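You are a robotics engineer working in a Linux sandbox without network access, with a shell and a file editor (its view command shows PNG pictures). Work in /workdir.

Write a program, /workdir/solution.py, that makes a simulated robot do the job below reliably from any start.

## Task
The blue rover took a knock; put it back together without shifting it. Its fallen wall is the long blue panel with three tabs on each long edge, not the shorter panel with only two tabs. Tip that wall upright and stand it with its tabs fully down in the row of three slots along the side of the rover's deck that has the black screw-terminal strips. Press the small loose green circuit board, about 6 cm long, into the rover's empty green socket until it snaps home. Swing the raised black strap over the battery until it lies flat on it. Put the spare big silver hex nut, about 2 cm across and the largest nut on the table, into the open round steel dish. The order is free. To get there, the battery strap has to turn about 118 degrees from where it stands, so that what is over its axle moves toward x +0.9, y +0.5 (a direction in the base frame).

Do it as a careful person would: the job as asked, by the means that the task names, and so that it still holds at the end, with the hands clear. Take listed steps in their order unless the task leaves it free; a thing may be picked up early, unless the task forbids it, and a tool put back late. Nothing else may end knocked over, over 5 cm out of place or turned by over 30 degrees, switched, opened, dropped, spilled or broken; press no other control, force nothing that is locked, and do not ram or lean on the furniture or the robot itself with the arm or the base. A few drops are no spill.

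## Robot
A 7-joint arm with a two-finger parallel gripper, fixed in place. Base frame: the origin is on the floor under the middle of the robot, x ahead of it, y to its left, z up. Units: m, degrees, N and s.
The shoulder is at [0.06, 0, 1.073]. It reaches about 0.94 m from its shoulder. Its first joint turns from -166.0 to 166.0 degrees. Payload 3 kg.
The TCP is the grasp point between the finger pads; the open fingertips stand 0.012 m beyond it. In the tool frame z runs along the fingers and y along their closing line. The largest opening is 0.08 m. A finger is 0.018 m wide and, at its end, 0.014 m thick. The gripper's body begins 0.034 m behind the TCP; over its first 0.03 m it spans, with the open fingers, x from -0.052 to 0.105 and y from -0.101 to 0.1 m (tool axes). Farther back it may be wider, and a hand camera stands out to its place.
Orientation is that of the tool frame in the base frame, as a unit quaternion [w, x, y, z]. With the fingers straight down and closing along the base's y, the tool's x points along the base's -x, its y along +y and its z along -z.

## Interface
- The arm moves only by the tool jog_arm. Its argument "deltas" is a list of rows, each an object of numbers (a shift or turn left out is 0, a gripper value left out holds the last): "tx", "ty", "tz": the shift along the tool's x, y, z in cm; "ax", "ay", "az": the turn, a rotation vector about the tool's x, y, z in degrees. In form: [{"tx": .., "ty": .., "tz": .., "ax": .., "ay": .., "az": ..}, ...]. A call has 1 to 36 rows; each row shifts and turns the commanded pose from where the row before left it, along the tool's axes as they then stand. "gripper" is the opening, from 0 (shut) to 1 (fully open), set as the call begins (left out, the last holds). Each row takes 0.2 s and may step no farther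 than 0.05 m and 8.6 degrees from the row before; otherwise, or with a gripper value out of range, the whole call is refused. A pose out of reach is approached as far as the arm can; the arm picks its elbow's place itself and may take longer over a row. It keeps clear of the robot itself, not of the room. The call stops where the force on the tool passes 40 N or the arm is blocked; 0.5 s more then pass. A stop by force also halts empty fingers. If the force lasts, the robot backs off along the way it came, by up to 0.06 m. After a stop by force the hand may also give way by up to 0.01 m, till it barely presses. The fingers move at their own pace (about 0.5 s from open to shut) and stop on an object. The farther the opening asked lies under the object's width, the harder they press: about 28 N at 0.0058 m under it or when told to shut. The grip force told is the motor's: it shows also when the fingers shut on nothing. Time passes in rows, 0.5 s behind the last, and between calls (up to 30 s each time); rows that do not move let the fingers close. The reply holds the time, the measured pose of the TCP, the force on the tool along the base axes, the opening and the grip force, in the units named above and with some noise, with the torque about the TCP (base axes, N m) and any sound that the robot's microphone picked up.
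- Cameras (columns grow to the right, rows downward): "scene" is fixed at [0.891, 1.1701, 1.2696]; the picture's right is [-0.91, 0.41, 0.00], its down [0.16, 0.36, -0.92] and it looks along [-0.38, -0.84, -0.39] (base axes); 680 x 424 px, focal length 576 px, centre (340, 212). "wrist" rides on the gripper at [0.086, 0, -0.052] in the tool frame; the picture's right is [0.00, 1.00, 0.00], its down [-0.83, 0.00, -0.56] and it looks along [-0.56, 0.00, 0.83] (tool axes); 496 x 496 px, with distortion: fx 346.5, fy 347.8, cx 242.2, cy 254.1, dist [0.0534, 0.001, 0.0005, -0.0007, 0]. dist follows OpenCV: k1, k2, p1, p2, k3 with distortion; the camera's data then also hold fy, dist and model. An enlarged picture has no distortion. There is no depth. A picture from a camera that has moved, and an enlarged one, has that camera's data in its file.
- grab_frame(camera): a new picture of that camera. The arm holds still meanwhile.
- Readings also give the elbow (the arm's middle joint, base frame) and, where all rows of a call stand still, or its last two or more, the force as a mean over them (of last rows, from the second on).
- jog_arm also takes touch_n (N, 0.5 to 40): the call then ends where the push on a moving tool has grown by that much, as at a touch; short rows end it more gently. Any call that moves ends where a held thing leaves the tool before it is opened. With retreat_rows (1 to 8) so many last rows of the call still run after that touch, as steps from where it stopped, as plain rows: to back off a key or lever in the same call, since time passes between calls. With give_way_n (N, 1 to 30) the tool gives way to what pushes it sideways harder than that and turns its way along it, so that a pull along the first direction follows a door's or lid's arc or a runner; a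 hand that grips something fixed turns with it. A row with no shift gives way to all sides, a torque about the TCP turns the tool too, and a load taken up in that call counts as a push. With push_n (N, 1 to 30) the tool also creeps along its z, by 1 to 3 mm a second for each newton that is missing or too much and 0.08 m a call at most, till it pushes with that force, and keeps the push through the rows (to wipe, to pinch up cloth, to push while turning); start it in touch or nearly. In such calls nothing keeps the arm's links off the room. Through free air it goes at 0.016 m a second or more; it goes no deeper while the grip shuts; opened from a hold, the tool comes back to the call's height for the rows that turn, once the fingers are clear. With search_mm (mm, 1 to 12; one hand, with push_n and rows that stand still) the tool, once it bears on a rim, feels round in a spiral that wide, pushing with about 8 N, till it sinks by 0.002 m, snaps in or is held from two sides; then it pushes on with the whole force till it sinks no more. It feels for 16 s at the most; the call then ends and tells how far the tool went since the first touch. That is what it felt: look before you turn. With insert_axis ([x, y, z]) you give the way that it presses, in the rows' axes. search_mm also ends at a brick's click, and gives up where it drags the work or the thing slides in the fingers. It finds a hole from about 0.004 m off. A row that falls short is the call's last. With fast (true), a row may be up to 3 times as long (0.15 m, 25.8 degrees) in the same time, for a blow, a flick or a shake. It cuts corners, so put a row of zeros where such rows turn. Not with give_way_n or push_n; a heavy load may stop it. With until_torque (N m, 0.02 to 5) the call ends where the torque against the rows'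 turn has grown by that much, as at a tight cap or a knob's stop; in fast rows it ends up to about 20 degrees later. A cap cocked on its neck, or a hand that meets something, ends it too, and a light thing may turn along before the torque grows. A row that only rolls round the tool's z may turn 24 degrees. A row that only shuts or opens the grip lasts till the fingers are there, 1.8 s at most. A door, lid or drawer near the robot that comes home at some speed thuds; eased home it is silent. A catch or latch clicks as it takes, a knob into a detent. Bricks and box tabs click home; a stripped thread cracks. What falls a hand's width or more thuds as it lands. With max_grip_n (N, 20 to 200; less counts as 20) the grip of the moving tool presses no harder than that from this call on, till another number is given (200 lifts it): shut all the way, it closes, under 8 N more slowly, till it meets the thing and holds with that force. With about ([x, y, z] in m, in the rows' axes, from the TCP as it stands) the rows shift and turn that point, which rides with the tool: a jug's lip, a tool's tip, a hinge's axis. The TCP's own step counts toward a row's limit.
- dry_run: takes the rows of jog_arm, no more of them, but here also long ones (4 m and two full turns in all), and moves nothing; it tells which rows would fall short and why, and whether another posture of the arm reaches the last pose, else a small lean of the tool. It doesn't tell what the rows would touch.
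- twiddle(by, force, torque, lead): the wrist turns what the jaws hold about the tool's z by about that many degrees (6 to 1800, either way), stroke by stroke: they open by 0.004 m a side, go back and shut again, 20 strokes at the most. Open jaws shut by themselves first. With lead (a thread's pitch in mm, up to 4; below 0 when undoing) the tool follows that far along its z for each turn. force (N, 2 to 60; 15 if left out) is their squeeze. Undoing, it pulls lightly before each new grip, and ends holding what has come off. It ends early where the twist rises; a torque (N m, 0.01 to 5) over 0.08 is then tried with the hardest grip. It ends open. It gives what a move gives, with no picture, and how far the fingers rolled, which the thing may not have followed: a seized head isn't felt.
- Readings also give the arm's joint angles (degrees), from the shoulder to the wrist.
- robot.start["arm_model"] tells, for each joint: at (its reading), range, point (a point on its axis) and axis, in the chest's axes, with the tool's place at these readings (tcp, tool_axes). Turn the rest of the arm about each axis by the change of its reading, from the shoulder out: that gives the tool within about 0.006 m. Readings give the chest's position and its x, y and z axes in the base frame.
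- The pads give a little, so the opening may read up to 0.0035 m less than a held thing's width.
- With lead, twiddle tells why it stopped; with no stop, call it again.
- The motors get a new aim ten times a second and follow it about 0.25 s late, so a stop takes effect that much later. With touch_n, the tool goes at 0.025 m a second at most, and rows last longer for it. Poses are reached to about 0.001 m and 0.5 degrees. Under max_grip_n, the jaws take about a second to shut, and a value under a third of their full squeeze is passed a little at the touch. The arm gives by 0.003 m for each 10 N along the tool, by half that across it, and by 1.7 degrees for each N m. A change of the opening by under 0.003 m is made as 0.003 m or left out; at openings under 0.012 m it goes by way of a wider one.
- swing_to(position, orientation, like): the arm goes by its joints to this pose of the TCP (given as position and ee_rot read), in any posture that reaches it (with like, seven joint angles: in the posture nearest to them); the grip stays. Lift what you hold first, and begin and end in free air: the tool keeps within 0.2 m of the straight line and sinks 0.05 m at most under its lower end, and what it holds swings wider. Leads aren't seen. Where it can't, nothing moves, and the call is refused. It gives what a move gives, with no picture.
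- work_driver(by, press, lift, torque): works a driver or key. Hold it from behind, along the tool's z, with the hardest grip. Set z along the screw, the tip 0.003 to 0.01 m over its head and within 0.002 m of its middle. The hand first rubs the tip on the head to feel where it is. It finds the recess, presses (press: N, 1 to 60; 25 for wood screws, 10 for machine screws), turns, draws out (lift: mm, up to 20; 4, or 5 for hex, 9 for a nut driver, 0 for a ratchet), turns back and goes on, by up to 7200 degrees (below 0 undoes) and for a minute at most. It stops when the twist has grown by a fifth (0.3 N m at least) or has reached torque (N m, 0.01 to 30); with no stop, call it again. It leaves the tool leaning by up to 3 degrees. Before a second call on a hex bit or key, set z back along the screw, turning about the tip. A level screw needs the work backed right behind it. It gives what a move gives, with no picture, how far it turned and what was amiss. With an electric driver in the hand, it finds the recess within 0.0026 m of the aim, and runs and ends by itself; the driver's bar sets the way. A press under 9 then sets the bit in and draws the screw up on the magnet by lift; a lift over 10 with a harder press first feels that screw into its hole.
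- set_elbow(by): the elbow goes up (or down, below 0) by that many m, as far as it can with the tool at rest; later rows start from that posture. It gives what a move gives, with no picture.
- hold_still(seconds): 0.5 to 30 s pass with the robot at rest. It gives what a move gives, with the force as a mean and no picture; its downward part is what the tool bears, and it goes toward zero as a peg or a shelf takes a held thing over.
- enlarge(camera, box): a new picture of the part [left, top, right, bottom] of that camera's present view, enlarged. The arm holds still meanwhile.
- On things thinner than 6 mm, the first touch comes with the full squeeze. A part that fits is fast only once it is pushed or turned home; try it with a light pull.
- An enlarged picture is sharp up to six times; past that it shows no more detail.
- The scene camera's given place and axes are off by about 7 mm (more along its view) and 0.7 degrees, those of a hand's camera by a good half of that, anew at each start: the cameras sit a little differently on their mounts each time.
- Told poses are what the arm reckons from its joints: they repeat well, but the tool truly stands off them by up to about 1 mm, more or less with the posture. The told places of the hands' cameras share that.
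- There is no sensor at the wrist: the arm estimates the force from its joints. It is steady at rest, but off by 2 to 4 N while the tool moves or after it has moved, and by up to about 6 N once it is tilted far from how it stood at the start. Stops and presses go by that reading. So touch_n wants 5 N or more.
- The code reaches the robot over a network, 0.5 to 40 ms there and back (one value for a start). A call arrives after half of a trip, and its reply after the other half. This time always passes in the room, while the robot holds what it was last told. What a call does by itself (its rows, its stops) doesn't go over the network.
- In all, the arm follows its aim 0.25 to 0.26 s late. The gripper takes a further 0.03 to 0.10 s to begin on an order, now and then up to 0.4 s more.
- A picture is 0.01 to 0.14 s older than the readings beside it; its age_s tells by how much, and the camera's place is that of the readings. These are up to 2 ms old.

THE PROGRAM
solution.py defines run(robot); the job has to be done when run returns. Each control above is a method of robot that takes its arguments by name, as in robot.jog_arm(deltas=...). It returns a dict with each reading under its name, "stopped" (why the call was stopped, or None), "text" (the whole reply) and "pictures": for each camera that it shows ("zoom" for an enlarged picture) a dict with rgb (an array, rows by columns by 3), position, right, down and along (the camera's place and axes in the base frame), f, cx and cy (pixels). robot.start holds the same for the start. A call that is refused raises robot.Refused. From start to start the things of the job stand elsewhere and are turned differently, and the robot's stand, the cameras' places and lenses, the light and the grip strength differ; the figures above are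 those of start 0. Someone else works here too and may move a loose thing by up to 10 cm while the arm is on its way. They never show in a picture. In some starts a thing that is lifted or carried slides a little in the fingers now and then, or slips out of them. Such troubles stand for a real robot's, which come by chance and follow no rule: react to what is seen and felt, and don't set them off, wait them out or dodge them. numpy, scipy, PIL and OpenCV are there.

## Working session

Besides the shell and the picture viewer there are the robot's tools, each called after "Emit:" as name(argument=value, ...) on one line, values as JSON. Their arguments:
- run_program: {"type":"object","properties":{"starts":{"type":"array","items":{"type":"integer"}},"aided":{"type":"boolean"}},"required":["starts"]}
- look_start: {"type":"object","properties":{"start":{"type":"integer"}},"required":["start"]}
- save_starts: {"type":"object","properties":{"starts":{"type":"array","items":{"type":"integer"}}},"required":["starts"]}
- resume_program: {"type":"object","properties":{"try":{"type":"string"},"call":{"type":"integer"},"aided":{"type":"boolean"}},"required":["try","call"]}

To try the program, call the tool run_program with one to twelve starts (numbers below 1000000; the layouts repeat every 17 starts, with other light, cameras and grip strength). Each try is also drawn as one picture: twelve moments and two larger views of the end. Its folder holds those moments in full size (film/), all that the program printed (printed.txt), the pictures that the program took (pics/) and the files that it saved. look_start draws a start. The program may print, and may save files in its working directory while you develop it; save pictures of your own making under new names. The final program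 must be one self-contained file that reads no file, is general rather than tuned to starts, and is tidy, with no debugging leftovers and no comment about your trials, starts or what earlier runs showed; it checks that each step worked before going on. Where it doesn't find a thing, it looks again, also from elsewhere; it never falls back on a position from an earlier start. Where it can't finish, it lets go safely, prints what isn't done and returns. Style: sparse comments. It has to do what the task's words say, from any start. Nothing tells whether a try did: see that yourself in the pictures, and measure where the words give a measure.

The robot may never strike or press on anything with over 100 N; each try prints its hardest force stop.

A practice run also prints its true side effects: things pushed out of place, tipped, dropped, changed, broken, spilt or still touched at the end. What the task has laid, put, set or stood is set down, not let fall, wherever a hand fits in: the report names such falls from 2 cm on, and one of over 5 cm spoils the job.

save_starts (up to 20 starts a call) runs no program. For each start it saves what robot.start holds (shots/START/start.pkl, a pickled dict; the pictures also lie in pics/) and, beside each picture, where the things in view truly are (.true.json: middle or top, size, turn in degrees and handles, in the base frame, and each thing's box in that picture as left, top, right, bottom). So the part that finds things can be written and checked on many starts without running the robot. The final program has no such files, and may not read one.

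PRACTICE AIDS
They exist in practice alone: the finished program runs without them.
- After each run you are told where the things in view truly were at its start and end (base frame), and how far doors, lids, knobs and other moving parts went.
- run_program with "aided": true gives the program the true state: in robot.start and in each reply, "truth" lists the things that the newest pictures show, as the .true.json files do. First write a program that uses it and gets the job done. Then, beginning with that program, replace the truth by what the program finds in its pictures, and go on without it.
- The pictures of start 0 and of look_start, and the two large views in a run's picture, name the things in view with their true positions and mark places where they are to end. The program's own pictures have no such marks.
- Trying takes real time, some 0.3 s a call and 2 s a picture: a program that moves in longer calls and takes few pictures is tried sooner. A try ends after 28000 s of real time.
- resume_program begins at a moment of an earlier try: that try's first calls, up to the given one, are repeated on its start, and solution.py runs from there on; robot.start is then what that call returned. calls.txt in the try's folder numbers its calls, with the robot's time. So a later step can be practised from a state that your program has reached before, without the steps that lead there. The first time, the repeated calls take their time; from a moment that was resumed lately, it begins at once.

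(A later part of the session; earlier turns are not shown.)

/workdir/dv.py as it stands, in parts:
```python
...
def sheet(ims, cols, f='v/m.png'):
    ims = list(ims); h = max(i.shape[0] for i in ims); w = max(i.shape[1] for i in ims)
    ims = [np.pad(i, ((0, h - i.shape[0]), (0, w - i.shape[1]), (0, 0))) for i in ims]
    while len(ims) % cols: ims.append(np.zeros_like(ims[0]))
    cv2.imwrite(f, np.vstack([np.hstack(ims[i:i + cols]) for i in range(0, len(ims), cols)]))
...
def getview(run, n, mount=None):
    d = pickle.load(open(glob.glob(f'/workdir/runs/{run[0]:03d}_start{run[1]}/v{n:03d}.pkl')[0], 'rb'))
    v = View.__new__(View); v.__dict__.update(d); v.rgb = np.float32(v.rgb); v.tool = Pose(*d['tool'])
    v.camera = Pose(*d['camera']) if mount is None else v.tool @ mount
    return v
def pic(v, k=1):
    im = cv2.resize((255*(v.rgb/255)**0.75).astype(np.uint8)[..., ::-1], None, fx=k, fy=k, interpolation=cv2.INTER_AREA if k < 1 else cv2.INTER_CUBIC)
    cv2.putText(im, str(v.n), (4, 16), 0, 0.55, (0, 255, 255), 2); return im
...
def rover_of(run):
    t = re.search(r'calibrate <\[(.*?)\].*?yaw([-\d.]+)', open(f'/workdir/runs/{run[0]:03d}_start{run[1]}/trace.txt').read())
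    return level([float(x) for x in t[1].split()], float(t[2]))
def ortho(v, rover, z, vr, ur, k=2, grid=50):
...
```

Emit:
run_program(starts=[22,23,24,25,26,27,28,29,30,31,32,33])

```text
start 22: the program ran to its end; ended at 301 s after 218 calls; force stops 0; side effects: none; picture: runs/033_start22/film.png
truly, at the start (base frame, m): slotted wall panel middle [0.234, 0.482, 0.746], turned -60.0 degrees; far deck slots top [0.473, 0.246, 0.812], turned 120.0 degrees; rover chassis middle [0.539, 0.393, 0.805], turned 120.0 degrees; battery strap middle [0.575, 0.234, 0.88], turned to 120.0 degrees (shut -3.0, open 170.0); nut middle [0.368, 0.58, 0.744], turned 135.0 degrees; steel parts dish middle [0.32, 0.685, 0.752], turned 142.0 degrees; rover battery middle [0.6, 0.271, 0.839], turned 120.0 degrees; motor nut middle [0.538, 0.205, 0.827], turned 120.0 degrees; motor nut middle [0.559, 0.219, 0.827], turned 120.0 degrees; controller module middle [0.41, 0.509, 0.742], turned 135.0 degrees; motor nut middle [0.552, 0.179, 0.827], turned 120.0 degrees; motor nut middle [0.575, 0.19, 0.827], turned 120.0 degrees; timber stand middle [0.595, 0.286, 0.776], turned 120.0 degrees; drive wheel middle [0.52, 0.177, 0.778], turned to 0.0 degrees (shut 0.0, open 360.0)
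truly, at the end (base frame, m): slotted wall panel middle [0.476, 0.242, 0.849], turned 120.0 degrees; far deck slots top [0.473, 0.246, 0.812], turned 120.0 degrees; rover chassis middle [0.539, 0.394, 0.805], turned 120.0 degrees; battery strap middle [0.616, 0.257, 0.852], turned to -0.4 degrees (shut -3.0, open 170.0); nut middle [0.32, 0.684, 0.751], turned 135.0 degrees; steel parts dish middle [0.321, 0.685, 0.752], turned 143.0 degrees; rover battery middle [0.6, 0.271, 0.839], turned 120.0 degrees; reverse switch middle [0.553, 0.354, 0.837], slid to 0.0 (shut 0.0, open 0.003); controller module middle [0.605, 0.376, 0.849], turned 121.0 degrees; test button middle [0.542, 0.369, 0.835], slid to -0.0 (shut 0.0, open 0.001); motor nut middle [0.559, 0.219, 0.827], turned 120.0 degrees; motor nut middle [0.538, 0.205, 0.827], turned 120.0 degrees; caster nut middle [0.518, 0.361, 0.827], turned 120.0 degrees; motor nut middle [0.575, 0.19, 0.827], turned 120.0 degrees; caster nut middle [0.566, 0.389, 0.827], turned 120.0 degrees; motor nut middle [0.552, 0.179, 0.827], turned 120.0 degrees
truly, parts that move: battery strap turns from -3 (shut) to 170 (open) degrees: 120 at the start, -0.4 to 120 on the way, -0.4 at the end; drive wheel turns from 0 (shut) to 360 (open) degrees: 0 at the start, 0 to 0 on the way, 0 at the end; test button slides from 0 (shut) to 1 (open) mm: -0 at the start, -0 to -0 on the way, -0 at the end; brass wool slides from 0 (shut) to 11 (open) mm: -0 at the start, -0 to -0 on the way, -0 at the end; work lamp switch slides from 0 (shut) to 8 (open) mm: 8 at the start, 8 to 8 on the way, 8 at the end; reverse switch slides from 0 (shut) to 3 (open) mm: 0 at the start, 0 to 0 on the way, 0 at the end; light switch slides from 0 (shut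) to 3 (open) mm: 0 at the start, 0 to 0 on the way, 0 at the end; glue gun trigger slides from 0 (shut) to 8 (open) mm: -0 at the start, -0 to -0 on the way, -0 at the end

start 23: the program ran to its end; ended at 294 s after 211 calls; force stops 0; side effects: none; picture: runs/033_start23/film.png
truly, at the start (base frame, m): slotted wall panel middle [0.269, 0.447, 0.746], turned -60.0 degrees; far deck slots top [0.508, 0.211, 0.812], turned 120.0 degrees; rover chassis middle [0.574, 0.358, 0.805], turned 120.0 degrees; battery strap middle [0.61, 0.198, 0.88], turned to 120.0 degrees (shut -3.0, open 170.0); nut middle [0.403, 0.544, 0.744], turned 135.0 degrees; steel parts dish middle [0.34, 0.633, 0.752], turned 50.0 degrees; motor nut middle [0.573, 0.17, 0.827], turned 120.0 degrees; motor nut middle [0.595, 0.183, 0.827], turned 120.0 degrees; motor nut middle [0.587, 0.143, 0.827], turned 120.0 degrees; rover battery middle [0.636, 0.236, 0.839], turned 120.0 degrees; drive wheel middle [0.555, 0.142, 0.778], turned to 0.0 degrees (shut 0.0, open 360.0)
truly, at the end (base frame, m): slotted wall panel middle [0.511, 0.206, 0.849], turned 120.0 degrees; far deck slots top [0.508, 0.211, 0.812], turned 120.0 degrees; rover chassis middle [0.574, 0.358, 0.805], turned 120.0 degrees; battery strap middle [0.651, 0.222, 0.852], turned to -0.4 degrees (shut -3.0, open 170.0); nut middle [0.339, 0.634, 0.751], turned 135.0 degrees; steel parts dish middle [0.34, 0.633, 0.752], turned 50.0 degrees; rover battery middle [0.636, 0.236, 0.839], turned 120.0 degrees; light switch middle [0.585, 0.317, 0.837], slid to 0.0 (shut 0.0, open 0.003); controller module middle [0.64, 0.341, 0.849], turned 120.0 degrees; test button middle [0.577, 0.333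, 0.835], slid to -0.0 (shut 0.0, open 0.001); motor nut middle [0.595, 0.183, 0.827], turned 120.0 degrees; motor nut middle [0.573, 0.17, 0.827], turned 120.0 degrees; caster nut middle [0.553, 0.326, 0.827], turned 120.0 degrees; motor nut middle [0.611, 0.155, 0.827], turned 120.0 degrees; caster nut middle [0.601, 0.354, 0.827], turned 120.0 degrees; motor nut middle [0.587, 0.143, 0.827], turned 120.0 degrees
truly, parts that move: battery strap turns from -3 (shut) to 170 (open) degrees: 120 at the start, -0.4 to 120 on the way, -0.4 at the end; drive wheel turns from 0 (shut) to 360 (open) degrees: 0 at the start, 0 to 0 on the way, 0 at the end; test button slides from 0 (shut) to 1 (open) mm: -0 at the start, -0 to -0 on the way, -0 at the end; brass wool slides from 0 (shut) to 11 (open) mm: -0 at the start, -0 to -0 on the way, -0 at the end; work lamp switch slides from 0 (shut) to 8 (open) mm: 8 at the start, 8 to 8 on the way, 8 at the end; glue gun trigger slides from 0 (shut) to 8 (open) mm: -0 at the start, -0 to -0 on the way, -0 at the end; reverse switch slides from 0 (shut) to 3 (open) mm: 0 at the start, 0 to 0 on the way, 0 at the end; light switch slides from 0 (shut) to 3 (open) mm: 0 at the start, 0 to 0 on the way, 0 at the end

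start 24: the program ran to its end; ended at 503 s after 349 calls; force stops 0; side effects: none; picture: runs/033_start24/film.png
truly, at the start (base frame, m): slotted wall panel middle [0.198, 0.447, 0.746], turned -60.0 degrees; far deck slots top [0.438, 0.211, 0.812], turned 120.0 degrees; rover chassis middle [0.504, 0.358, 0.805], turned 120.0 degrees; battery strap middle [0.54, 0.198, 0.88], turned to 120.0 degrees (shut -3.0, open 170.0); nut middle [0.332, 0.544, 0.744], turned 135.0 degrees; steel parts dish middle [0.238, 0.606, 0.752], turned -43.0 degrees; motor nut middle [0.517, 0.143, 0.827], turned 120.0 degrees; motor nut middle [0.503, 0.17, 0.827], turned 120.0 degrees; motor nut middle [0.54, 0.155, 0.827], turned 120.0 degrees; motor nut middle [0.524, 0.183, 0.827], turned 120.0 degrees; drive wheel middle [0.484, 0.142, 0.778], turned to 0.0 degrees (shut 0.0, open 360.0); rover battery middle [0.565, 0.236, 0.839], turned 120.0 degrees; balance wire middle [0.622, 0.085, 0.798]; balance wire middle [0.625, 0.086, 0.799]; balance wire middle [0.627, 0.088, 0.798]; balance wire middle [0.63, 0.089, 0.798]
truly, at the end (base frame, m): slotted wall panel middle [0.44, 0.206, 0.849], turned 120.0 degrees; far deck slots top [0.438, 0.211, 0.812], turned 120.0 degrees; rover chassis middle [0.504, 0.358, 0.805], turned 120.0 degrees; battery strap middle [0.58, 0.222, 0.852], turned to -0.4 degrees (shut -3.0, open 170.0); nut middle [0.237, 0.605, 0.751], turned 144.0 degrees; steel parts dish middle [0.238, 0.606, 0.752], turned -43.0 degrees; rover battery middle [0.565, 0.236, 0.839], turned 120.0 degrees; light switch middle [0.514, 0.317, 0.837], slid to 0.0 (shut 0.0, open 0.003); controller module middle [0.57, 0.341, 0.849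], turned 120.0 degrees; test button middle [0.506, 0.333, 0.835], slid to -0.0 (shut 0.0, open 0.001); motor nut middle [0.524, 0.183, 0.827], turned 120.0 degrees; caster nut middle [0.482, 0.326, 0.827], turned 120.0 degrees; motor nut middle [0.503, 0.17, 0.827], turned 120.0 degrees; caster nut middle [0.531, 0.354, 0.827], turned 120.0 degrees; motor nut middle [0.54, 0.155, 0.827], turned 120.0 degrees; motor nut middle [0.517, 0.143, 0.827], turned 120.0 degrees
truly, parts that move: battery strap turns from -3 (shut) to 170 (open) degrees: 120 at the start, -0.4 to 120 on the way, -0.4 at the end; drive wheel turns from 0 (shut) to 360 (open) degrees: 0 at the start, 0 to 0 on the way, 0 at the end; test button slides from 0 (shut) to 1 (open) mm: -0 at the start, -0 to -0 on the way, -0 at the end; brass wool slides from 0 (shut) to 11 (open) mm: -0 at the start, -0 to -0 on the way, -0 at the end; work lamp switch slides from 0 (shut) to 8 (open) mm: 8 at the start, 8 to 8 on the way, 8 at the end; glue gun trigger slides from 0 (shut) to 8 (open) mm: -0 at the start, -0 to -0 on the way, -0 at the end; glue gun switch slides from 0 (shut) to 8 (open) mm: 0 at the start, 0 to 0 on the way, 0 at the end; reverse switch slides from 0 (shut) to 3 (open) mm: 0 at the start, 0 to 0 on the way, 0 at the end
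T: the nut has left its place [ 76. 342. -27.]
T: a move ended early (stopped in row 8: the held thing left the tool; th [ 78. 259.  18.]
T: a move ended early (stopped in row 12: the held thing left the tool; t [-75. 329.  -7.]
T: a move ended early (stopped in row 7: the held thing left the tool; th [-31. 325.  12.]

start 25: the program ran to its end; ended at 302 s after 216 calls; force stops 0; side effects: none; picture: runs/033_start25/film.png
truly, at the start (base frame, m): slotted wall panel middle [0.198, 0.447, 0.746], turned -60.0 degrees; far deck slots top [0.438, 0.211, 0.812], turned 120.0 degrees; rover chassis middle [0.504, 0.358, 0.805], turned 120.0 degrees; battery strap middle [0.54, 0.198, 0.88], turned to 120.0 degrees (shut -3.0, open 170.0); nut middle [0.332, 0.544, 0.744], turned 135.0 degrees; steel parts dish middle [0.279, 0.637, 0.752], turned -135.0 degrees; motor nut middle [0.517, 0.143, 0.827], turned 120.0 degrees; motor nut middle [0.503, 0.17, 0.827], turned 120.0 degrees; motor nut middle [0.54, 0.155, 0.827], turned 120.0 degrees; motor nut middle [0.524, 0.183, 0.827], turned 120.0 degrees; drive wheel middle [0.484, 0.142, 0.778], turned to 0.0 degrees (shut 0.0, open 360.0); rover battery middle [0.565, 0.236, 0.839], turned 120.0 degrees; balance wire middle [0.622, 0.085, 0.798]; balance wire middle [0.625, 0.086, 0.799]; balance wire middle [0.627, 0.088, 0.798]; balance wire middle [0.63, 0.089, 0.798]
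truly, at the end (base frame, m): slotted wall panel middle [0.441, 0.206, 0.849], turned 120.0 degrees; far deck slots top [0.438, 0.211, 0.812], turned 120.0 degrees; rover chassis middle [0.504, 0.358, 0.805], turned 120.0 degrees; battery strap middle [0.58, 0.222, 0.852], turned to -0.4 degrees (shut -3.0, open 170.0); nut middle [0.281, 0.635, 0.751], turned 135.0 degrees; steel parts dish middle [0.281, 0.637, 0.752], turned -136.0 degrees; rover battery middle [0.565, 0.236, 0.839], turned 120.0 degrees; light switch middle [0.514, 0.317, 0.837], slid to 0.0 (shut 0.0, open 0.003); controller module middle [0.57, 0.341, 0.849], turned 119.0 degrees; test button middle [0.506, 0.333, 0.835], slid to -0.0 (shut 0.0, open 0.001); motor nut middle [0.524, 0.183, 0.827], turned 120.0 degrees; caster nut middle [0.482, 0.326, 0.827], turned 120.0 degrees; motor nut middle [0.503, 0.17, 0.827], turned 120.0 degrees; motor nut middle [0.54, 0.155, 0.827], turned 120.0 degrees; caster nut middle [0.531, 0.354, 0.827], turned 120.0 degrees; motor nut middle [0.517, 0.143, 0.827], turned 120.0 degrees
truly, parts that move: battery strap turns from -3 (shut) to 170 (open) degrees: 120 at the start, -0.4 to 120 on the way, -0.4 at the end; drive wheel turns from 0 (shut) to 360 (open) degrees: 0 at the start, 0 to 0 on the way, 0 at the end; test button slides from 0 (shut) to 1 (open) mm: -0 at the start, -0 to -0 on the way, -0 at the end; brass wool slides from 0 (shut) to 11 (open) mm: -0 at the start, -0 to -0 on the way, -0 at the end; work lamp switch slides from 0 (shut) to 8 (open) mm: 8 at the start, 8 to 8 on the way, 8 at the end; glue gun trigger slides from 0 (shut) to 8 (open) mm: -0 at the start, -0 to -0 on the way, -0 at the end; reverse switch slides from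 0 (shut) to 3 (open) mm: 0 at the start, 0 to 0 on the way, 0 at the end; light switch slides from 0 (shut) to 3 (open) mm: 0 at the start, 0 to 0 on the way, 0 at the end

start 26: the program ran to its end; ended at 285 s after 199 calls; force stops 0; side effects: none; picture: runs/033_start26/film.png
truly, at the start (base frame, m): slotted wall panel middle [0.234, 0.482, 0.746], turned -60.0 degrees; far deck slots top [0.473, 0.246, 0.812], turned 120.0 degrees; rover chassis middle [0.539, 0.393, 0.805], turned 120.0 degrees; battery strap middle [0.575, 0.234, 0.88], turned to 120.0 degrees (shut -3.0, open 170.0); nut middle [0.368, 0.58, 0.744], turned 135.0 degrees; steel parts dish middle [0.317, 0.68, 0.752], turned -137.0 degrees; work lamp switch middle [0.078, 0.55, 0.774], slid to 0.008 (shut 0.0, open 0.008); controller module middle [0.41, 0.509, 0.742], turned 135.0 degrees; alcohol pad tin middle [0.148, 0.686, 0.749], turned 135.0 degrees; work lamp cord middle [0.041, 0.665, 0.754]
truly, at the end (base frame, m): slotted wall panel middle [0.476, 0.24, 0.849], turned 120.0 degrees; far deck slots top [0.473, 0.246, 0.812], turned 120.0 degrees; rover chassis middle [0.539, 0.394, 0.805], turned 120.0 degrees; battery strap middle [0.616, 0.257, 0.852], turned to -0.4 degrees (shut -3.0, open 170.0); nut middle [0.317, 0.679, 0.751], turned 135.0 degrees; steel parts dish middle [0.317, 0.68, 0.752], turned -137.0 degrees; rover battery middle [0.6, 0.271, 0.839], turned 120.0 degrees; light switch middle [0.55, 0.353, 0.837], slid to 0.0 (shut 0.0, open 0.003); reverse switch middle [0.552, 0.354, 0.837], slid to 0.0 (shut 0.0, open 0.003); controller module middle [0.605, 0.376, 0.849], turned 120.0 degrees; test button middle [0.541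, 0.369, 0.835], slid to -0.0 (shut 0.0, open 0.001); motor nut middle [0.559, 0.219, 0.827], turned 120.0 degrees; motor nut middle [0.538, 0.205, 0.827], turned 120.0 degrees; caster nut middle [0.518, 0.361, 0.827], turned 120.0 degrees; motor nut middle [0.575, 0.19, 0.827], turned 120.0 degrees; caster nut middle [0.566, 0.389, 0.827], turned 120.0 degrees
truly, parts that move: battery strap turns from -3 (shut) to 170 (open) degrees: 120 at the start, -0.4 to 120 on the way, -0.4 at the end; work lamp switch slides from 0 (shut) to 8 (open) mm: 8 at the start, 8 to 8 on the way, 8 at the end; drive wheel turns from 0 (shut) to 360 (open) degrees: 0 at the start, 0 to 0 on the way, 0 at the end; drive wheel turns from 0 (shut) to 360 (open) degrees: 0 at the start, 0 to 0 on the way, 0 at the end; drive wheel turns from 0 (shut) to 360 (open) degrees: 0 at the start, 0 to 0 on the way, 0 at the end; test button slides from 0 (shut) to 1 (open) mm: -0 at the start, -0 to -0 on the way, -0 at the end; brass wool slides from 0 (shut) to 11 (open) mm: -0 at the start, -0 to -0 on the way, -0 at the end; reverse switch slides from 0 (shut) to 3 (open) mm: 0 at the start, 0 to 0 on the way, 0 at the end

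start 27: the program ran to its end; ended at 300 s after 215 calls; force stops 0; side effects: none; picture: runs/033_start27/film.png
truly, at the start (base frame, m): slotted wall panel middle [0.234, 0.482, 0.746], turned -60.0 degrees; far deck slots top [0.473, 0.246, 0.812], turned 120.0 degrees; rover chassis middle [0.539, 0.393, 0.805], turned 120.0 degrees; battery strap middle [0.575, 0.234, 0.88], turned to 120.0 degrees (shut -3.0, open 170.0); nut middle [0.368, 0.58, 0.744], turned 135.0 degrees; steel parts dish middle [0.302, 0.681, 0.752], turned 46.0 degrees; controller module middle [0.41, 0.509, 0.742], turned 135.0 degrees; rover battery middle [0.6, 0.271, 0.839], turned 120.0 degrees
truly, at the end (base frame, m): slotted wall panel middle [0.477, 0.24, 0.849], turned 120.0 degrees; far deck slots top [0.473, 0.246, 0.812], turned 120.0 degrees; rover chassis middle [0.539, 0.394, 0.805], turned 120.0 degrees; battery strap middle [0.616, 0.257, 0.852], turned to -0.4 degrees (shut -3.0, open 170.0); nut middle [0.302, 0.681, 0.751], turned 135.0 degrees; steel parts dish middle [0.304, 0.681, 0.752], turned 46.0 degrees; rover battery middle [0.6, 0.271, 0.839], turned 120.0 degrees; light switch middle [0.55, 0.353, 0.837], slid to 0.0 (shut 0.0, open 0.003); reverse switch middle [0.553, 0.354, 0.837], slid to 0.0 (shut 0.0, open 0.003); controller module middle [0.605, 0.376, 0.849], turned 120.0 degrees; test button middle [0.542, 0.369, 0.835], slid to -0.0 (shut 0.0, open 0.001); motor nut middle [0.559, 0.219, 0.827], turned 120.0 degrees; motor nut middle [0.538, 0.205, 0.827], turned 120.0 degrees; caster nut middle [0.518, 0.361, 0.827], turned 120.0 degrees; motor nut middle [0.575, 0.19, 0.827], turned 120.0 degrees; caster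 nut middle [0.566, 0.389, 0.827], turned 120.0 degrees
truly, parts that move: battery strap turns from -3 (shut) to 170 (open) degrees: 120 at the start, -0.4 to 120 on the way, -0.4 at the end; drive wheel turns from 0 (shut) to 360 (open) degrees: 0 at the start, 0 to 0 on the way, 0 at the end; test button slides from 0 (shut) to 1 (open) mm: -0 at the start, -0 to -0 on the way, -0 at the end; brass wool slides from 0 (shut) to 11 (open) mm: -0 at the start, -0 to -0 on the way, -0 at the end; work lamp switch slides from 0 (shut) to 8 (open) mm: 8 at the start, 8 to 8 on the way, 8 at the end; reverse switch slides from 0 (shut) to 3 (open) mm: -0 at the start, -0 to -0 on the way, 0 at the end; light switch slides from 0 (shut) to 3 (open) mm: 0 at the start, 0 to 0 on the way, 0 at the end; glue gun trigger slides from 0 (shut) to 8 (open) mm: -0 at the start, -0 to -0 on the way, -0 at the end

start 28: the program ran to its end; ended at 302 s after 221 calls; force stops 0; side effects: none; picture: runs/033_start28/film.png
truly, at the start (base frame, m): slotted wall panel middle [0.198, 0.447, 0.746], turned -60.0 degrees; far deck slots top [0.438, 0.211, 0.812], turned 120.0 degrees; rover chassis middle [0.504, 0.358, 0.805], turned 120.0 degrees; battery strap middle [0.54, 0.198, 0.88], turned to 120.0 degrees (shut -3.0, open 170.0); nut middle [0.332, 0.544, 0.744], turned 135.0 degrees; steel parts dish middle [0.279, 0.64, 0.752], turned 49.0 degrees; rover battery middle [0.565, 0.236, 0.839], turned 120.0 degrees; motor nut middle [0.503, 0.17, 0.827], turned 120.0 degrees; motor nut middle [0.524, 0.183, 0.827], turned 120.0 degrees; motor nut middle [0.517, 0.143, 0.827], turned 120.0 degrees; controller module middle [0.375, 0.474,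 0.742], turned 135.0 degrees; motor nut middle [0.54, 0.155, 0.827], turned 120.0 degrees; timber stand middle [0.559, 0.251, 0.776], turned 120.0 degrees; drive wheel middle [0.484, 0.142, 0.778], turned to 0.0 degrees (shut 0.0, open 360.0); motor nut middle [0.637, 0.245, 0.827], turned 120.0 degrees; motor nut middle [0.661, 0.258, 0.827], turned 120.0 degrees
truly, at the end (base frame, m): slotted wall panel middle [0.441, 0.206, 0.849], turned 120.0 degrees; far deck slots top [0.438, 0.211, 0.812], turned 120.0 degrees; rover chassis middle [0.504, 0.358, 0.805], turned 120.0 degrees; battery strap middle [0.58, 0.222, 0.852], turned to -0.4 degrees (shut -3.0, open 170.0); nut middle [0.282, 0.639, 0.751], turned 135.0 degrees; steel parts dish middle [0.281, 0.64, 0.752], turned 49.0 degrees; rover battery middle [0.565, 0.236, 0.839], turned 120.0 degrees; reverse switch middle [0.518, 0.319, 0.837], slid to 0.0 (shut 0.0, open 0.003); controller module middle [0.57, 0.34, 0.849], turned 120.0 degrees; test button middle [0.507, 0.333, 0.835], slid to -0.0 (shut 0.0, open 0.001); motor nut middle [0.524, 0.183, 0.827], turned 120.0 degrees; caster nut middle [0.483, 0.326, 0.827], turned 120.0 degrees; motor nut middle [0.502, 0.17, 0.827], turned 120.0 degrees; caster nut middle [0.531, 0.354, 0.827], turned 120.0 degrees; motor nut middle [0.54, 0.155, 0.827], turned 120.0 degrees; motor nut middle [0.516, 0.143, 0.827], turned 120.0 degrees
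truly, parts that move: battery strap turns from -3 (shut) to 170 (open) degrees: 120 at the start, -0.4 to 120 on the way, -0.4 at the end; drive wheel turns from 0 (shut) to 360 (open) degrees: 0 at the start, 0 to 0 on the way, 0 at the end; test button slides from 0 (shut) to 1 (open) mm: -0 at the start, -0 to -0 on the way, -0 at the end; brass wool slides from 0 (shut) to 11 (open) mm: -0 at the start, -0 to -0 on the way, -0 at the end; work lamp switch slides from 0 (shut) to 8 (open) mm: 8 at the start, 8 to 8 on the way, 8 at the end; reverse switch slides from 0 (shut) to 3 (open) mm: 0 at the start, 0 to 0 on the way, 0 at the end; light switch slides from 0 (shut) to 3 (open) mm: 0 at the start, 0 to 0 on the way, 0 at the end; glue gun trigger slides from 0 (shut) to 8 (open) mm: -0 at the start, -0 to -0 on the way, -0 at the end

start 29: the program ran to its end; ended at 322 s after 248 calls; force stops 0; side effects: none; picture: runs/033_start29/film.png
truly, at the start (base frame, m): slotted wall panel middle [0.198, 0.447, 0.746], turned -60.0 degrees; far deck slots top [0.438, 0.211, 0.812], turned 120.0 degrees; rover chassis middle [0.504, 0.358, 0.805], turned 120.0 degrees; battery strap middle [0.54, 0.198, 0.88], turned to 120.0 degrees (shut -3.0, open 170.0); nut middle [0.332, 0.544, 0.744], turned 135.0 degrees; steel parts dish middle [0.332, 0.658, 0.752], turned 135.0 degrees; motor nut middle [0.503, 0.17, 0.827], turned 120.0 degrees; motor nut middle [0.517, 0.143, 0.827], turned 120.0 degrees; motor nut middle [0.524, 0.183, 0.827], turned 120.0 degrees; motor nut middle [0.54, 0.155, 0.827], turned 120.0 degrees; drive wheel middle [0.484, 0.142, 0.778], turned to 0.0 degrees (shut 0.0, open 360.0); rover battery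 middle [0.565, 0.236, 0.839], turned 120.0 degrees; balance wire middle [0.622, 0.085, 0.798]; balance wire middle [0.625, 0.086, 0.799]; timber stand middle [0.559, 0.251, 0.776], turned 120.0 degrees; balance wire middle [0.627, 0.088, 0.798]
truly, at the end (base frame, m): slotted wall panel middle [0.44, 0.206, 0.849], turned 120.0 degrees; far deck slots top [0.438, 0.211, 0.812], turned 120.0 degrees; rover chassis middle [0.504, 0.358, 0.805], turned 120.0 degrees; battery strap middle [0.58, 0.222, 0.852], turned to -0.4 degrees (shut -3.0, open 170.0); nut middle [0.333, 0.657, 0.751], turned 134.0 degrees; steel parts dish middle [0.333, 0.658, 0.752], turned 135.0 degrees; rover battery middle [0.565, 0.236, 0.839], turned 120.0 degrees; reverse switch middle [0.517, 0.319, 0.837], slid to 0.0 (shut 0.0, open 0.003); controller module middle [0.57, 0.341, 0.849], turned 120.0 degrees; test button middle [0.506, 0.333, 0.835], slid to -0.0 (shut 0.0, open 0.001); motor nut middle [0.524, 0.183, 0.827], turned 120.0 degrees; motor nut middle [0.503, 0.17, 0.827], turned 120.0 degrees; caster nut middle [0.482, 0.326, 0.827], turned 120.0 degrees; motor nut middle [0.54, 0.155, 0.827], turned 120.0 degrees; caster nut middle [0.531, 0.354, 0.827], turned 120.0 degrees; motor nut middle [0.517, 0.143, 0.827], turned 120.0 degrees
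truly, parts that move: battery strap turns from -3 (shut) to 170 (open) degrees: 120 at the start, -0.4 to 120 on the way, -0.4 at the end; drive wheel turns from 0 (shut) to 360 (open) degrees: 0 at the start, 0 to 0 on the way, 0 at the end; test button slides from 0 (shut) to 1 (open) mm: -0 at the start, -0 to -0 on the way, -0 at the end; brass wool slides from 0 (shut) to 11 (open) mm: -0 at the start, -0 to -0 on the way, -0 at the end; work lamp switch slides from 0 (shut) to 8 (open) mm: 8 at the start, 8 to 8 on the way, 8 at the end; reverse switch slides from 0 (shut) to 3 (open) mm: 0 at the start, 0 to 0 on the way, 0 at the end; light switch slides from 0 (shut) to 3 (open) mm: -0 at the start, -0 to -0 on the way, 0 at the end; glue gun switch slides from 0 (shut) to 8 (open) mm: 0 at the start, 0 to 0 on the way, 0 at the end
T: the nut has left its place [ 76. 341. -27.]

start 30: the program ran to its end; ended at 321 s after 237 calls; force stops 0; side effects: none; picture: runs/033_start30/film.png
truly, at the start (base frame, m): slotted wall panel middle [0.269, 0.518, 0.746], turned -60.0 degrees; far deck slots top [0.508, 0.282, 0.812], turned 120.0 degrees; rover chassis middle [0.574, 0.429, 0.805], turned 120.0 degrees; battery strap middle [0.61, 0.269, 0.88], turned to 120.0 degrees (shut -3.0, open 170.0); nut middle [0.403, 0.615, 0.744], turned 135.0 degrees; steel parts dish middle [0.403, 0.728, 0.752], turned 135.0 degrees; motor nut middle [0.573, 0.241, 0.827], turned 120.0 degrees; motor nut middle [0.595, 0.254, 0.827], turned 120.0 degrees; motor nut middle [0.587, 0.214, 0.827], turned 120.0 degrees; rover battery middle [0.636, 0.307, 0.839], turned 120.0 degrees; controller module middle [0.446, 0.544, 0.742], turned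 135.0 degrees; motor nut middle [0.611, 0.226, 0.827], turned 120.0 degrees; drive wheel middle [0.555, 0.212, 0.778], turned to 0.0 degrees (shut 0.0, open 360.0); timber stand middle [0.63, 0.321, 0.776], turned 120.0 degrees
truly, at the end (base frame, m): slotted wall panel middle [0.512, 0.277, 0.849], turned 120.0 degrees; far deck slots top [0.508, 0.282, 0.812], turned 120.0 degrees; rover chassis middle [0.575, 0.429, 0.805], turned 120.0 degrees; battery strap middle [0.651, 0.293, 0.852], turned to -0.4 degrees (shut -3.0, open 170.0); nut middle [0.404, 0.727, 0.751], turned 126.0 degrees; steel parts dish middle [0.403, 0.728, 0.752], turned 135.0 degrees; rover battery middle [0.636, 0.307, 0.839], turned 120.0 degrees; reverse switch middle [0.588, 0.39, 0.837], slid to 0.0 (shut 0.0, open 0.003); controller module middle [0.641, 0.411, 0.849], turned 120.0 degrees; test button middle [0.577, 0.404, 0.835], slid to -0.0 (shut 0.0, open 0.001); motor nut middle [0.594, 0.254, 0.827], turned 120.0 degrees; caster nut middle [0.554, 0.397, 0.827], turned 120.0 degrees; motor nut middle [0.573, 0.241, 0.827], turned 120.0 degrees; caster nut middle [0.602, 0.425, 0.827], turned 120.0 degrees; motor nut middle [0.61, 0.226, 0.827], turned 120.0 degrees; motor nut middle [0.587, 0.214, 0.827], turned 120.0 degrees
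truly, parts that move: battery strap turns from -3 (shut) to 170 (open) degrees: 120 at the start, -0.4 to 120 on the way, -0.4 at the end; drive wheel turns from 0 (shut) to 360 (open) degrees: 0 at the start, 0 to 0 on the way, 0 at the end; test button slides from 0 (shut) to 1 (open) mm: -0 at the start, -0 to -0 on the way, -0 at the end; brass wool slides from 0 (shut) to 11 (open) mm: -0 at the start, -0 to -0 on the way, -0 at the end; work lamp switch slides from 0 (shut) to 8 (open) mm: 8 at the start, 8 to 8 on the way, 8 at the end; glue gun trigger slides from 0 (shut) to 8 (open) mm: -0 at the start, -0 to -0 on the way, -0 at the end; glue gun switch slides from 0 (shut) to 8 (open) mm: 0 at the start, 0 to 0 on the way, 0 at the end; reverse switch slides from 0 (shut) to 3 (open) mm: 0 at the start, 0 to 0 on the way, 0 at the end

start 31: the program ran to its end; ended at 299 s after 222 calls; force stops 0; side effects: none; picture: runs/033_start31/film.png
truly, at the start (base frame, m): slotted wall panel middle [0.198, 0.518, 0.746], turned -60.0 degrees; far deck slots top [0.438, 0.282, 0.812], turned 120.0 degrees; rover chassis middle [0.504, 0.429, 0.805], turned 120.0 degrees; battery strap middle [0.54, 0.269, 0.88], turned to 120.0 degrees (shut -3.0, open 170.0); nut middle [0.332, 0.615, 0.744], turned 135.0 degrees; steel parts dish middle [0.332, 0.728, 0.752], turned 135.0 degrees; work lamp switch middle [0.042, 0.585, 0.774], slid to 0.008 (shut 0.0, open 0.008); work lamp plug middle [-0.073, 0.712, 0.782], turned 135.0 degrees; work lamp cord middle [0.006, 0.701, 0.754]; alcohol pad tin middle [0.113, 0.721, 0.749], turned 135.0 degrees
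truly, at the end (base frame, m): slotted wall panel middle [0.441, 0.277, 0.849], turned 120.0 degrees; far deck slots top [0.438, 0.282, 0.812], turned 120.0 degrees; rover chassis middle [0.504, 0.429, 0.805], turned 120.0 degrees; battery strap middle [0.58, 0.293, 0.852], turned to -0.4 degrees (shut -3.0, open 170.0); nut middle [0.332, 0.728, 0.751], turned 135.0 degrees; steel parts dish middle [0.332, 0.728, 0.752], turned 135.0 degrees; rover battery middle [0.565, 0.307, 0.839], turned 120.0 degrees; light switch middle [0.515, 0.388, 0.837], slid to 0.0 (shut 0.0, open 0.003); reverse switch middle [0.518, 0.39, 0.837], slid to 0.0 (shut 0.0, open 0.003); controller module middle [0.57, 0.411, 0.849], turned 121.0 degrees; test button middle [0.507, 0.404, 0.835], slid to -0.0 (shut 0.0, open 0.001); motor nut middle [0.524, 0.254, 0.827], turned 120.0 degrees; caster nut middle [0.483, 0.397, 0.827], turned 120.0 degrees; motor nut middle [0.503, 0.241, 0.827], turned 120.0 degrees; motor nut middle [0.54, 0.226, 0.827], turned 120.0 degrees; caster nut middle [0.531, 0.425, 0.827], turned 120.0 degrees
truly, parts that move: battery strap turns from -3 (shut) to 170 (open) degrees: 120 at the start, -0.4 to 120 on the way, -0.4 at the end; work lamp switch slides from 0 (shut) to 8 (open) mm: 8 at the start, 8 to 8 on the way, 8 at the end; drive wheel turns from 0 (shut) to 360 (open) degrees: 0 at the start, 0 to 0 on the way, 0 at the end; drive wheel turns from 0 (shut) to 360 (open) degrees: 0 at the start, 0 to 0 on the way, 0 at the end; drive wheel turns from 0 (shut) to 360 (open) degrees: 0 at the start, 0 to 0 on the way, 0 at the end; test button slides from 0 (shut) to 1 (open) mm: -0 at the start, -0 to -0 on the way, -0 at the end; brass wool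 slides from 0 (shut) to 11 (open) mm: -0 at the start, -0 to -0 on the way, -0 at the end; reverse switch slides from 0 (shut) to 3 (open) mm: 0 at the start, 0 to 0 on the way, 0 at the end

start 32: the program ran to its end; ended at 389 s after 284 calls; force stops 0; side effects: none; picture: runs/033_start32/film.png
truly, at the start (base frame, m): slotted wall panel middle [0.269, 0.518, 0.746], turned -60.0 degrees; far deck slots top [0.508, 0.282, 0.812], turned 120.0 degrees; rover chassis middle [0.574, 0.429, 0.805], turned 120.0 degrees; battery strap middle [0.61, 0.269, 0.88], turned to 120.0 degrees (shut -3.0, open 170.0); nut middle [0.403, 0.615, 0.744], turned 135.0 degrees; steel parts dish middle [0.403, 0.728, 0.752], turned 135.0 degrees; motor nut middle [0.587, 0.214, 0.827], turned 120.0 degrees; motor nut middle [0.573, 0.241, 0.827], turned 120.0 degrees; motor nut middle [0.611, 0.226, 0.827], turned 120.0 degrees; motor nut middle [0.595, 0.254, 0.827], turned 120.0 degrees; drive wheel middle [0.555, 0.212, 0.778], turned to 0.0 degrees (shut 0.0, open 360.0); balance wire middle [0.693, 0.156, 0.798]; balance wire middle [0.696, 0.157, 0.799]; balance wire middle [0.698, 0.158, 0.798]; balance wire middle [0.701, 0.16, 0.798]; rover battery middle [0.636, 0.307, 0.839], turned 120.0 degrees
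truly, at the end (base frame, m): slotted wall panel middle [0.512, 0.276, 0.849], turned 120.0 degrees; far deck slots top [0.508, 0.282, 0.812], turned 120.0 degrees; rover chassis middle [0.574, 0.429, 0.805], turned 120.0 degrees; battery strap middle [0.651, 0.293, 0.852], turned to -0.4 degrees (shut -3.0, open 170.0); nut middle [0.402, 0.726, 0.751], turned 124.0 degrees; steel parts dish middle [0.403, 0.728, 0.752], turned 135.0 degrees; rover battery middle [0.636, 0.307, 0.839], turned 120.0 degrees; reverse switch middle [0.588, 0.39, 0.837], slid to 0.0 (shut 0.0, open 0.003); controller module middle [0.64, 0.411, 0.849], turned 120.0 degrees; test button middle [0.577, 0.404, 0.835], slid to -0.0 (shut 0.0, open 0.001); motor nut middle [0.595, 0.254, 0.827], turned 120.0 degrees; motor nut middle [0.573, 0.241, 0.827], turned 120.0 degrees; caster nut middle [0.553, 0.397, 0.827], turned 120.0 degrees; motor nut middle [0.611, 0.226, 0.827], turned 120.0 degrees; caster nut middle [0.601, 0.425, 0.827], turned 120.0 degrees; motor nut middle [0.587, 0.214, 0.827], turned 120.0 degrees
truly, parts that move: battery strap turns from -3 (shut) to 170 (open) degrees: 120 at the start, -0.4 to 120 on the way, -0.4 at the end; drive wheel turns from 0 (shut) to 360 (open) degrees: 0 at the start, 0 to 0 on the way, 0 at the end; test button slides from 0 (shut) to 1 (open) mm: -0 at the start, -0 to -0 on the way, -0 at the end; brass wool slides from 0 (shut) to 11 (open) mm: -0 at the start, -0 to -0 on the way, -0 at the end; work lamp switch slides from 0 (shut) to 8 (open) mm: 8 at the start, 8 to 8 on the way, 8 at the end; glue gun trigger slides from 0 (shut) to 8 (open) mm: -0 at the start, -0 to -0 on the way, -0 at the end; reverse switch slides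 from 0 (shut) to 3 (open) mm: 0 at the start, 0 to 0 on the way, 0 at the end; light switch slides from 0 (shut) to 3 (open) mm: 0 at the start, 0 to 0 on the way, 0 at the end
T: the wall has slid in the fingers [  2. 320.  83.]

start 33: the program ran to its end; ended at 315 s after 241 calls; force stops 0; side effects: none; picture: runs/033_start33/film.png
truly, at the start (base frame, m): slotted wall panel middle [0.198, 0.518, 0.746], turned -60.0 degrees; far deck slots top [0.438, 0.282, 0.812], turned 120.0 degrees; rover chassis middle [0.504, 0.429, 0.805], turned 120.0 degrees; battery strap middle [0.54, 0.269, 0.88], turned to 120.0 degrees (shut -3.0, open 170.0); nut middle [0.332, 0.615, 0.744], turned 135.0 degrees; steel parts dish middle [0.332, 0.728, 0.752], turned 135.0 degrees; rover battery middle [0.565, 0.307, 0.839], turned 120.0 degrees; motor nut middle [0.503, 0.241, 0.827], turned 120.0 degrees; motor nut middle [0.524, 0.254, 0.827], turned 120.0 degrees; motor nut middle [0.517, 0.214, 0.827], turned 120.0 degrees; motor nut middle [0.54, 0.226, 0.827], turned 120.0 degrees; timber stand middle [0.559, 0.321, 0.776], turned 120.0 degrees; controller module middle [0.375, 0.544, 0.742], turned 135.0 degrees; motor nut middle [0.637, 0.316, 0.827], turned 120.0 degrees; drive wheel middle [0.484, 0.212, 0.778], turned to 0.0 degrees (shut 0.0, open 360.0); motor nut middle [0.661, 0.329, 0.827], turned 120.0 degrees
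truly, at the end (base frame, m): slotted wall panel middle [0.44, 0.276, 0.849], turned 120.0 degrees; far deck slots top [0.438, 0.282, 0.812], turned 120.0 degrees; rover chassis middle [0.504, 0.429, 0.805], turned 120.0 degrees; battery strap middle [0.58, 0.293, 0.852], turned to -0.4 degrees (shut -3.0, open 170.0); nut middle [0.331, 0.728, 0.751], turned 135.0 degrees; steel parts dish middle [0.332, 0.728, 0.752], turned 135.0 degrees; rover battery middle [0.565, 0.307, 0.839], turned 120.0 degrees; reverse switch middle [0.517, 0.39, 0.837], slid to 0.0 (shut 0.0, open 0.003); controller module middle [0.57, 0.411, 0.849], turned 120.0 degrees; test button middle [0.506, 0.404, 0.835], slid to -0.0 (shut 0.0, open 0.001); motor nut middle [0.524, 0.254, 0.827], turned 120.0 degrees; caster nut middle [0.482, 0.397, 0.827], turned 120.0 degrees; motor nut middle [0.503, 0.241, 0.827], turned 120.0 degrees; caster nut middle [0.531, 0.425, 0.827], turned 120.0 degrees; motor nut middle [0.54, 0.226, 0.827], turned 120.0 degrees; motor nut middle [0.517, 0.214, 0.827], turned 120.0 degrees
truly, parts that move: battery strap turns from -3 (shut) to 170 (open) degrees: 120 at the start, -0.4 to 120 on the way, -0.4 at the end; drive wheel turns from 0 (shut) to 360 (open) degrees: 0 at the start, 0 to 0 on the way, 0 at the end; test button slides from 0 (shut) to 1 (open) mm: -0 at the start, -0 to -0 on the way, -0 at the end; work lamp switch slides from 0 (shut) to 8 (open) mm: 8 at the start, 8 to 8 on the way, 8 at the end; brass wool slides from 0 (shut) to 11 (open) mm: -0 at the start, -0 to -0 on the way, -0 at the end; glue gun switch slides from 0 (shut) to 8 (open) mm: 0 at the start, 0 to 0 on the way, 0 at the end; reverse switch slides from 0 (shut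) to 3 (open) mm: 0 at the start, 0 to 0 on the way, 0 at the end; light switch slides from 0 (shut) to 3 (open) mm: 0 at the start, 0 to 0 on the way, 0 at the end
```

```bash
cd /workdir; grep -h "left the tool" runs/*/printed.txt | head -40; cat > t.py <<'E'
from dv import *
run=(33,22); r=rover_of(run)
ims=[ortho(getview(run,0),r,10,(-40,320),(-60,300),2.4)]
ims.append(pic(getview(run,2),1.74))
sheet(ims,2)
E
python3 t.py
```

```text
wrapped a move ended early: stopped in row 6: the held thing left the tool; the commanded pose is now the measured one
wrapped a move ended early: stopped in row 12: the held thing left the tool; the commanded pose is now the measured one
wrapped a move ended early: stopped in row 20: the held thing left the tool; the commanded pose is now the measured one
wrapped a move ended early: stopped in row 6: the held thing left the tool; the commanded pose is now the measured one
lost 3 (0, 0, 0) [436.9 477.3 778.7] stopped in row 5: the held thing left the tool; the commanded pose is now the measured one
lost 0 (0, 0, -35) [605.2 377.1 879.7] stopped in row 4: the held thing left the tool; the commanded pose is now the measured one
T: a move ended early (stopped in row 1: the held thing left the tool; th [ 2. -7. 87.]
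T: a move ended early (stopped in row 7: the held thing left the tool; th [ 77. 258.   9.]
T: a move ended early (stopped in row 8: the held thing left the tool; th [ 81. 260.  18.]
T: a move ended early (stopped in row 18: the held thing left the tool; t [-43. 324.  12.]
T: a move ended early (stopped in row 6: the held thing left the tool; th [ -0. 322.  82.]
T: a move ended early (stopped in row 9: the held thing left the tool; th [-89. 326. -45.]
T: a move ended early (stopped in row 5: the held thing left the tool; th [ -7. 322.  69.]
T: a move ended early (stopped in row 14: the held thing left the tool; t [-59. 319.  -3.]
a move ended early (stopped in row 14: the held thing left the tool; the commanded pose is now the measured one)
T: a move ended early (stopped in row 1: the held thing left the tool; th [-45. 326.  14.]
T: a move ended early (stopped in row 21: the held thing left the tool; t [-40. 302. 130.]
T: a move ended early (stopped in row 5: the held thing left the tool; th [  0. 260.  68.]
T: a move ended early (stopped in row 13: the held thing left the tool; t [-61. 332.  -4.]
T: a move ended early (stopped in row 4: the held thing left the tool; th [  0.  44. 121.]
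T: a move ended early (stopped in row 7: the held thing left the tool; th [-108.  333.  -29.]
T: a move ended early (stopped in row 5: the held thing left the tool; th [-13. 324.  62.]
T: a move ended early (stopped in row 5: the held thing left the tool; th [  1. 254.  74.]
T: a move ended early (stopped in row 13: the held thing left the tool; t [-19. 173. 123.]
T: a move ended early (stopped in row 8: the held thing left the tool; th [ 78. 259.  18.]
T: a move ended early (stopped in row 12: the held thing left the tool; t [-75. 329.  -7.]
T: a move ended early (stopped in row 7: the held thing left the tool; th [-31. 325.  12.]
```

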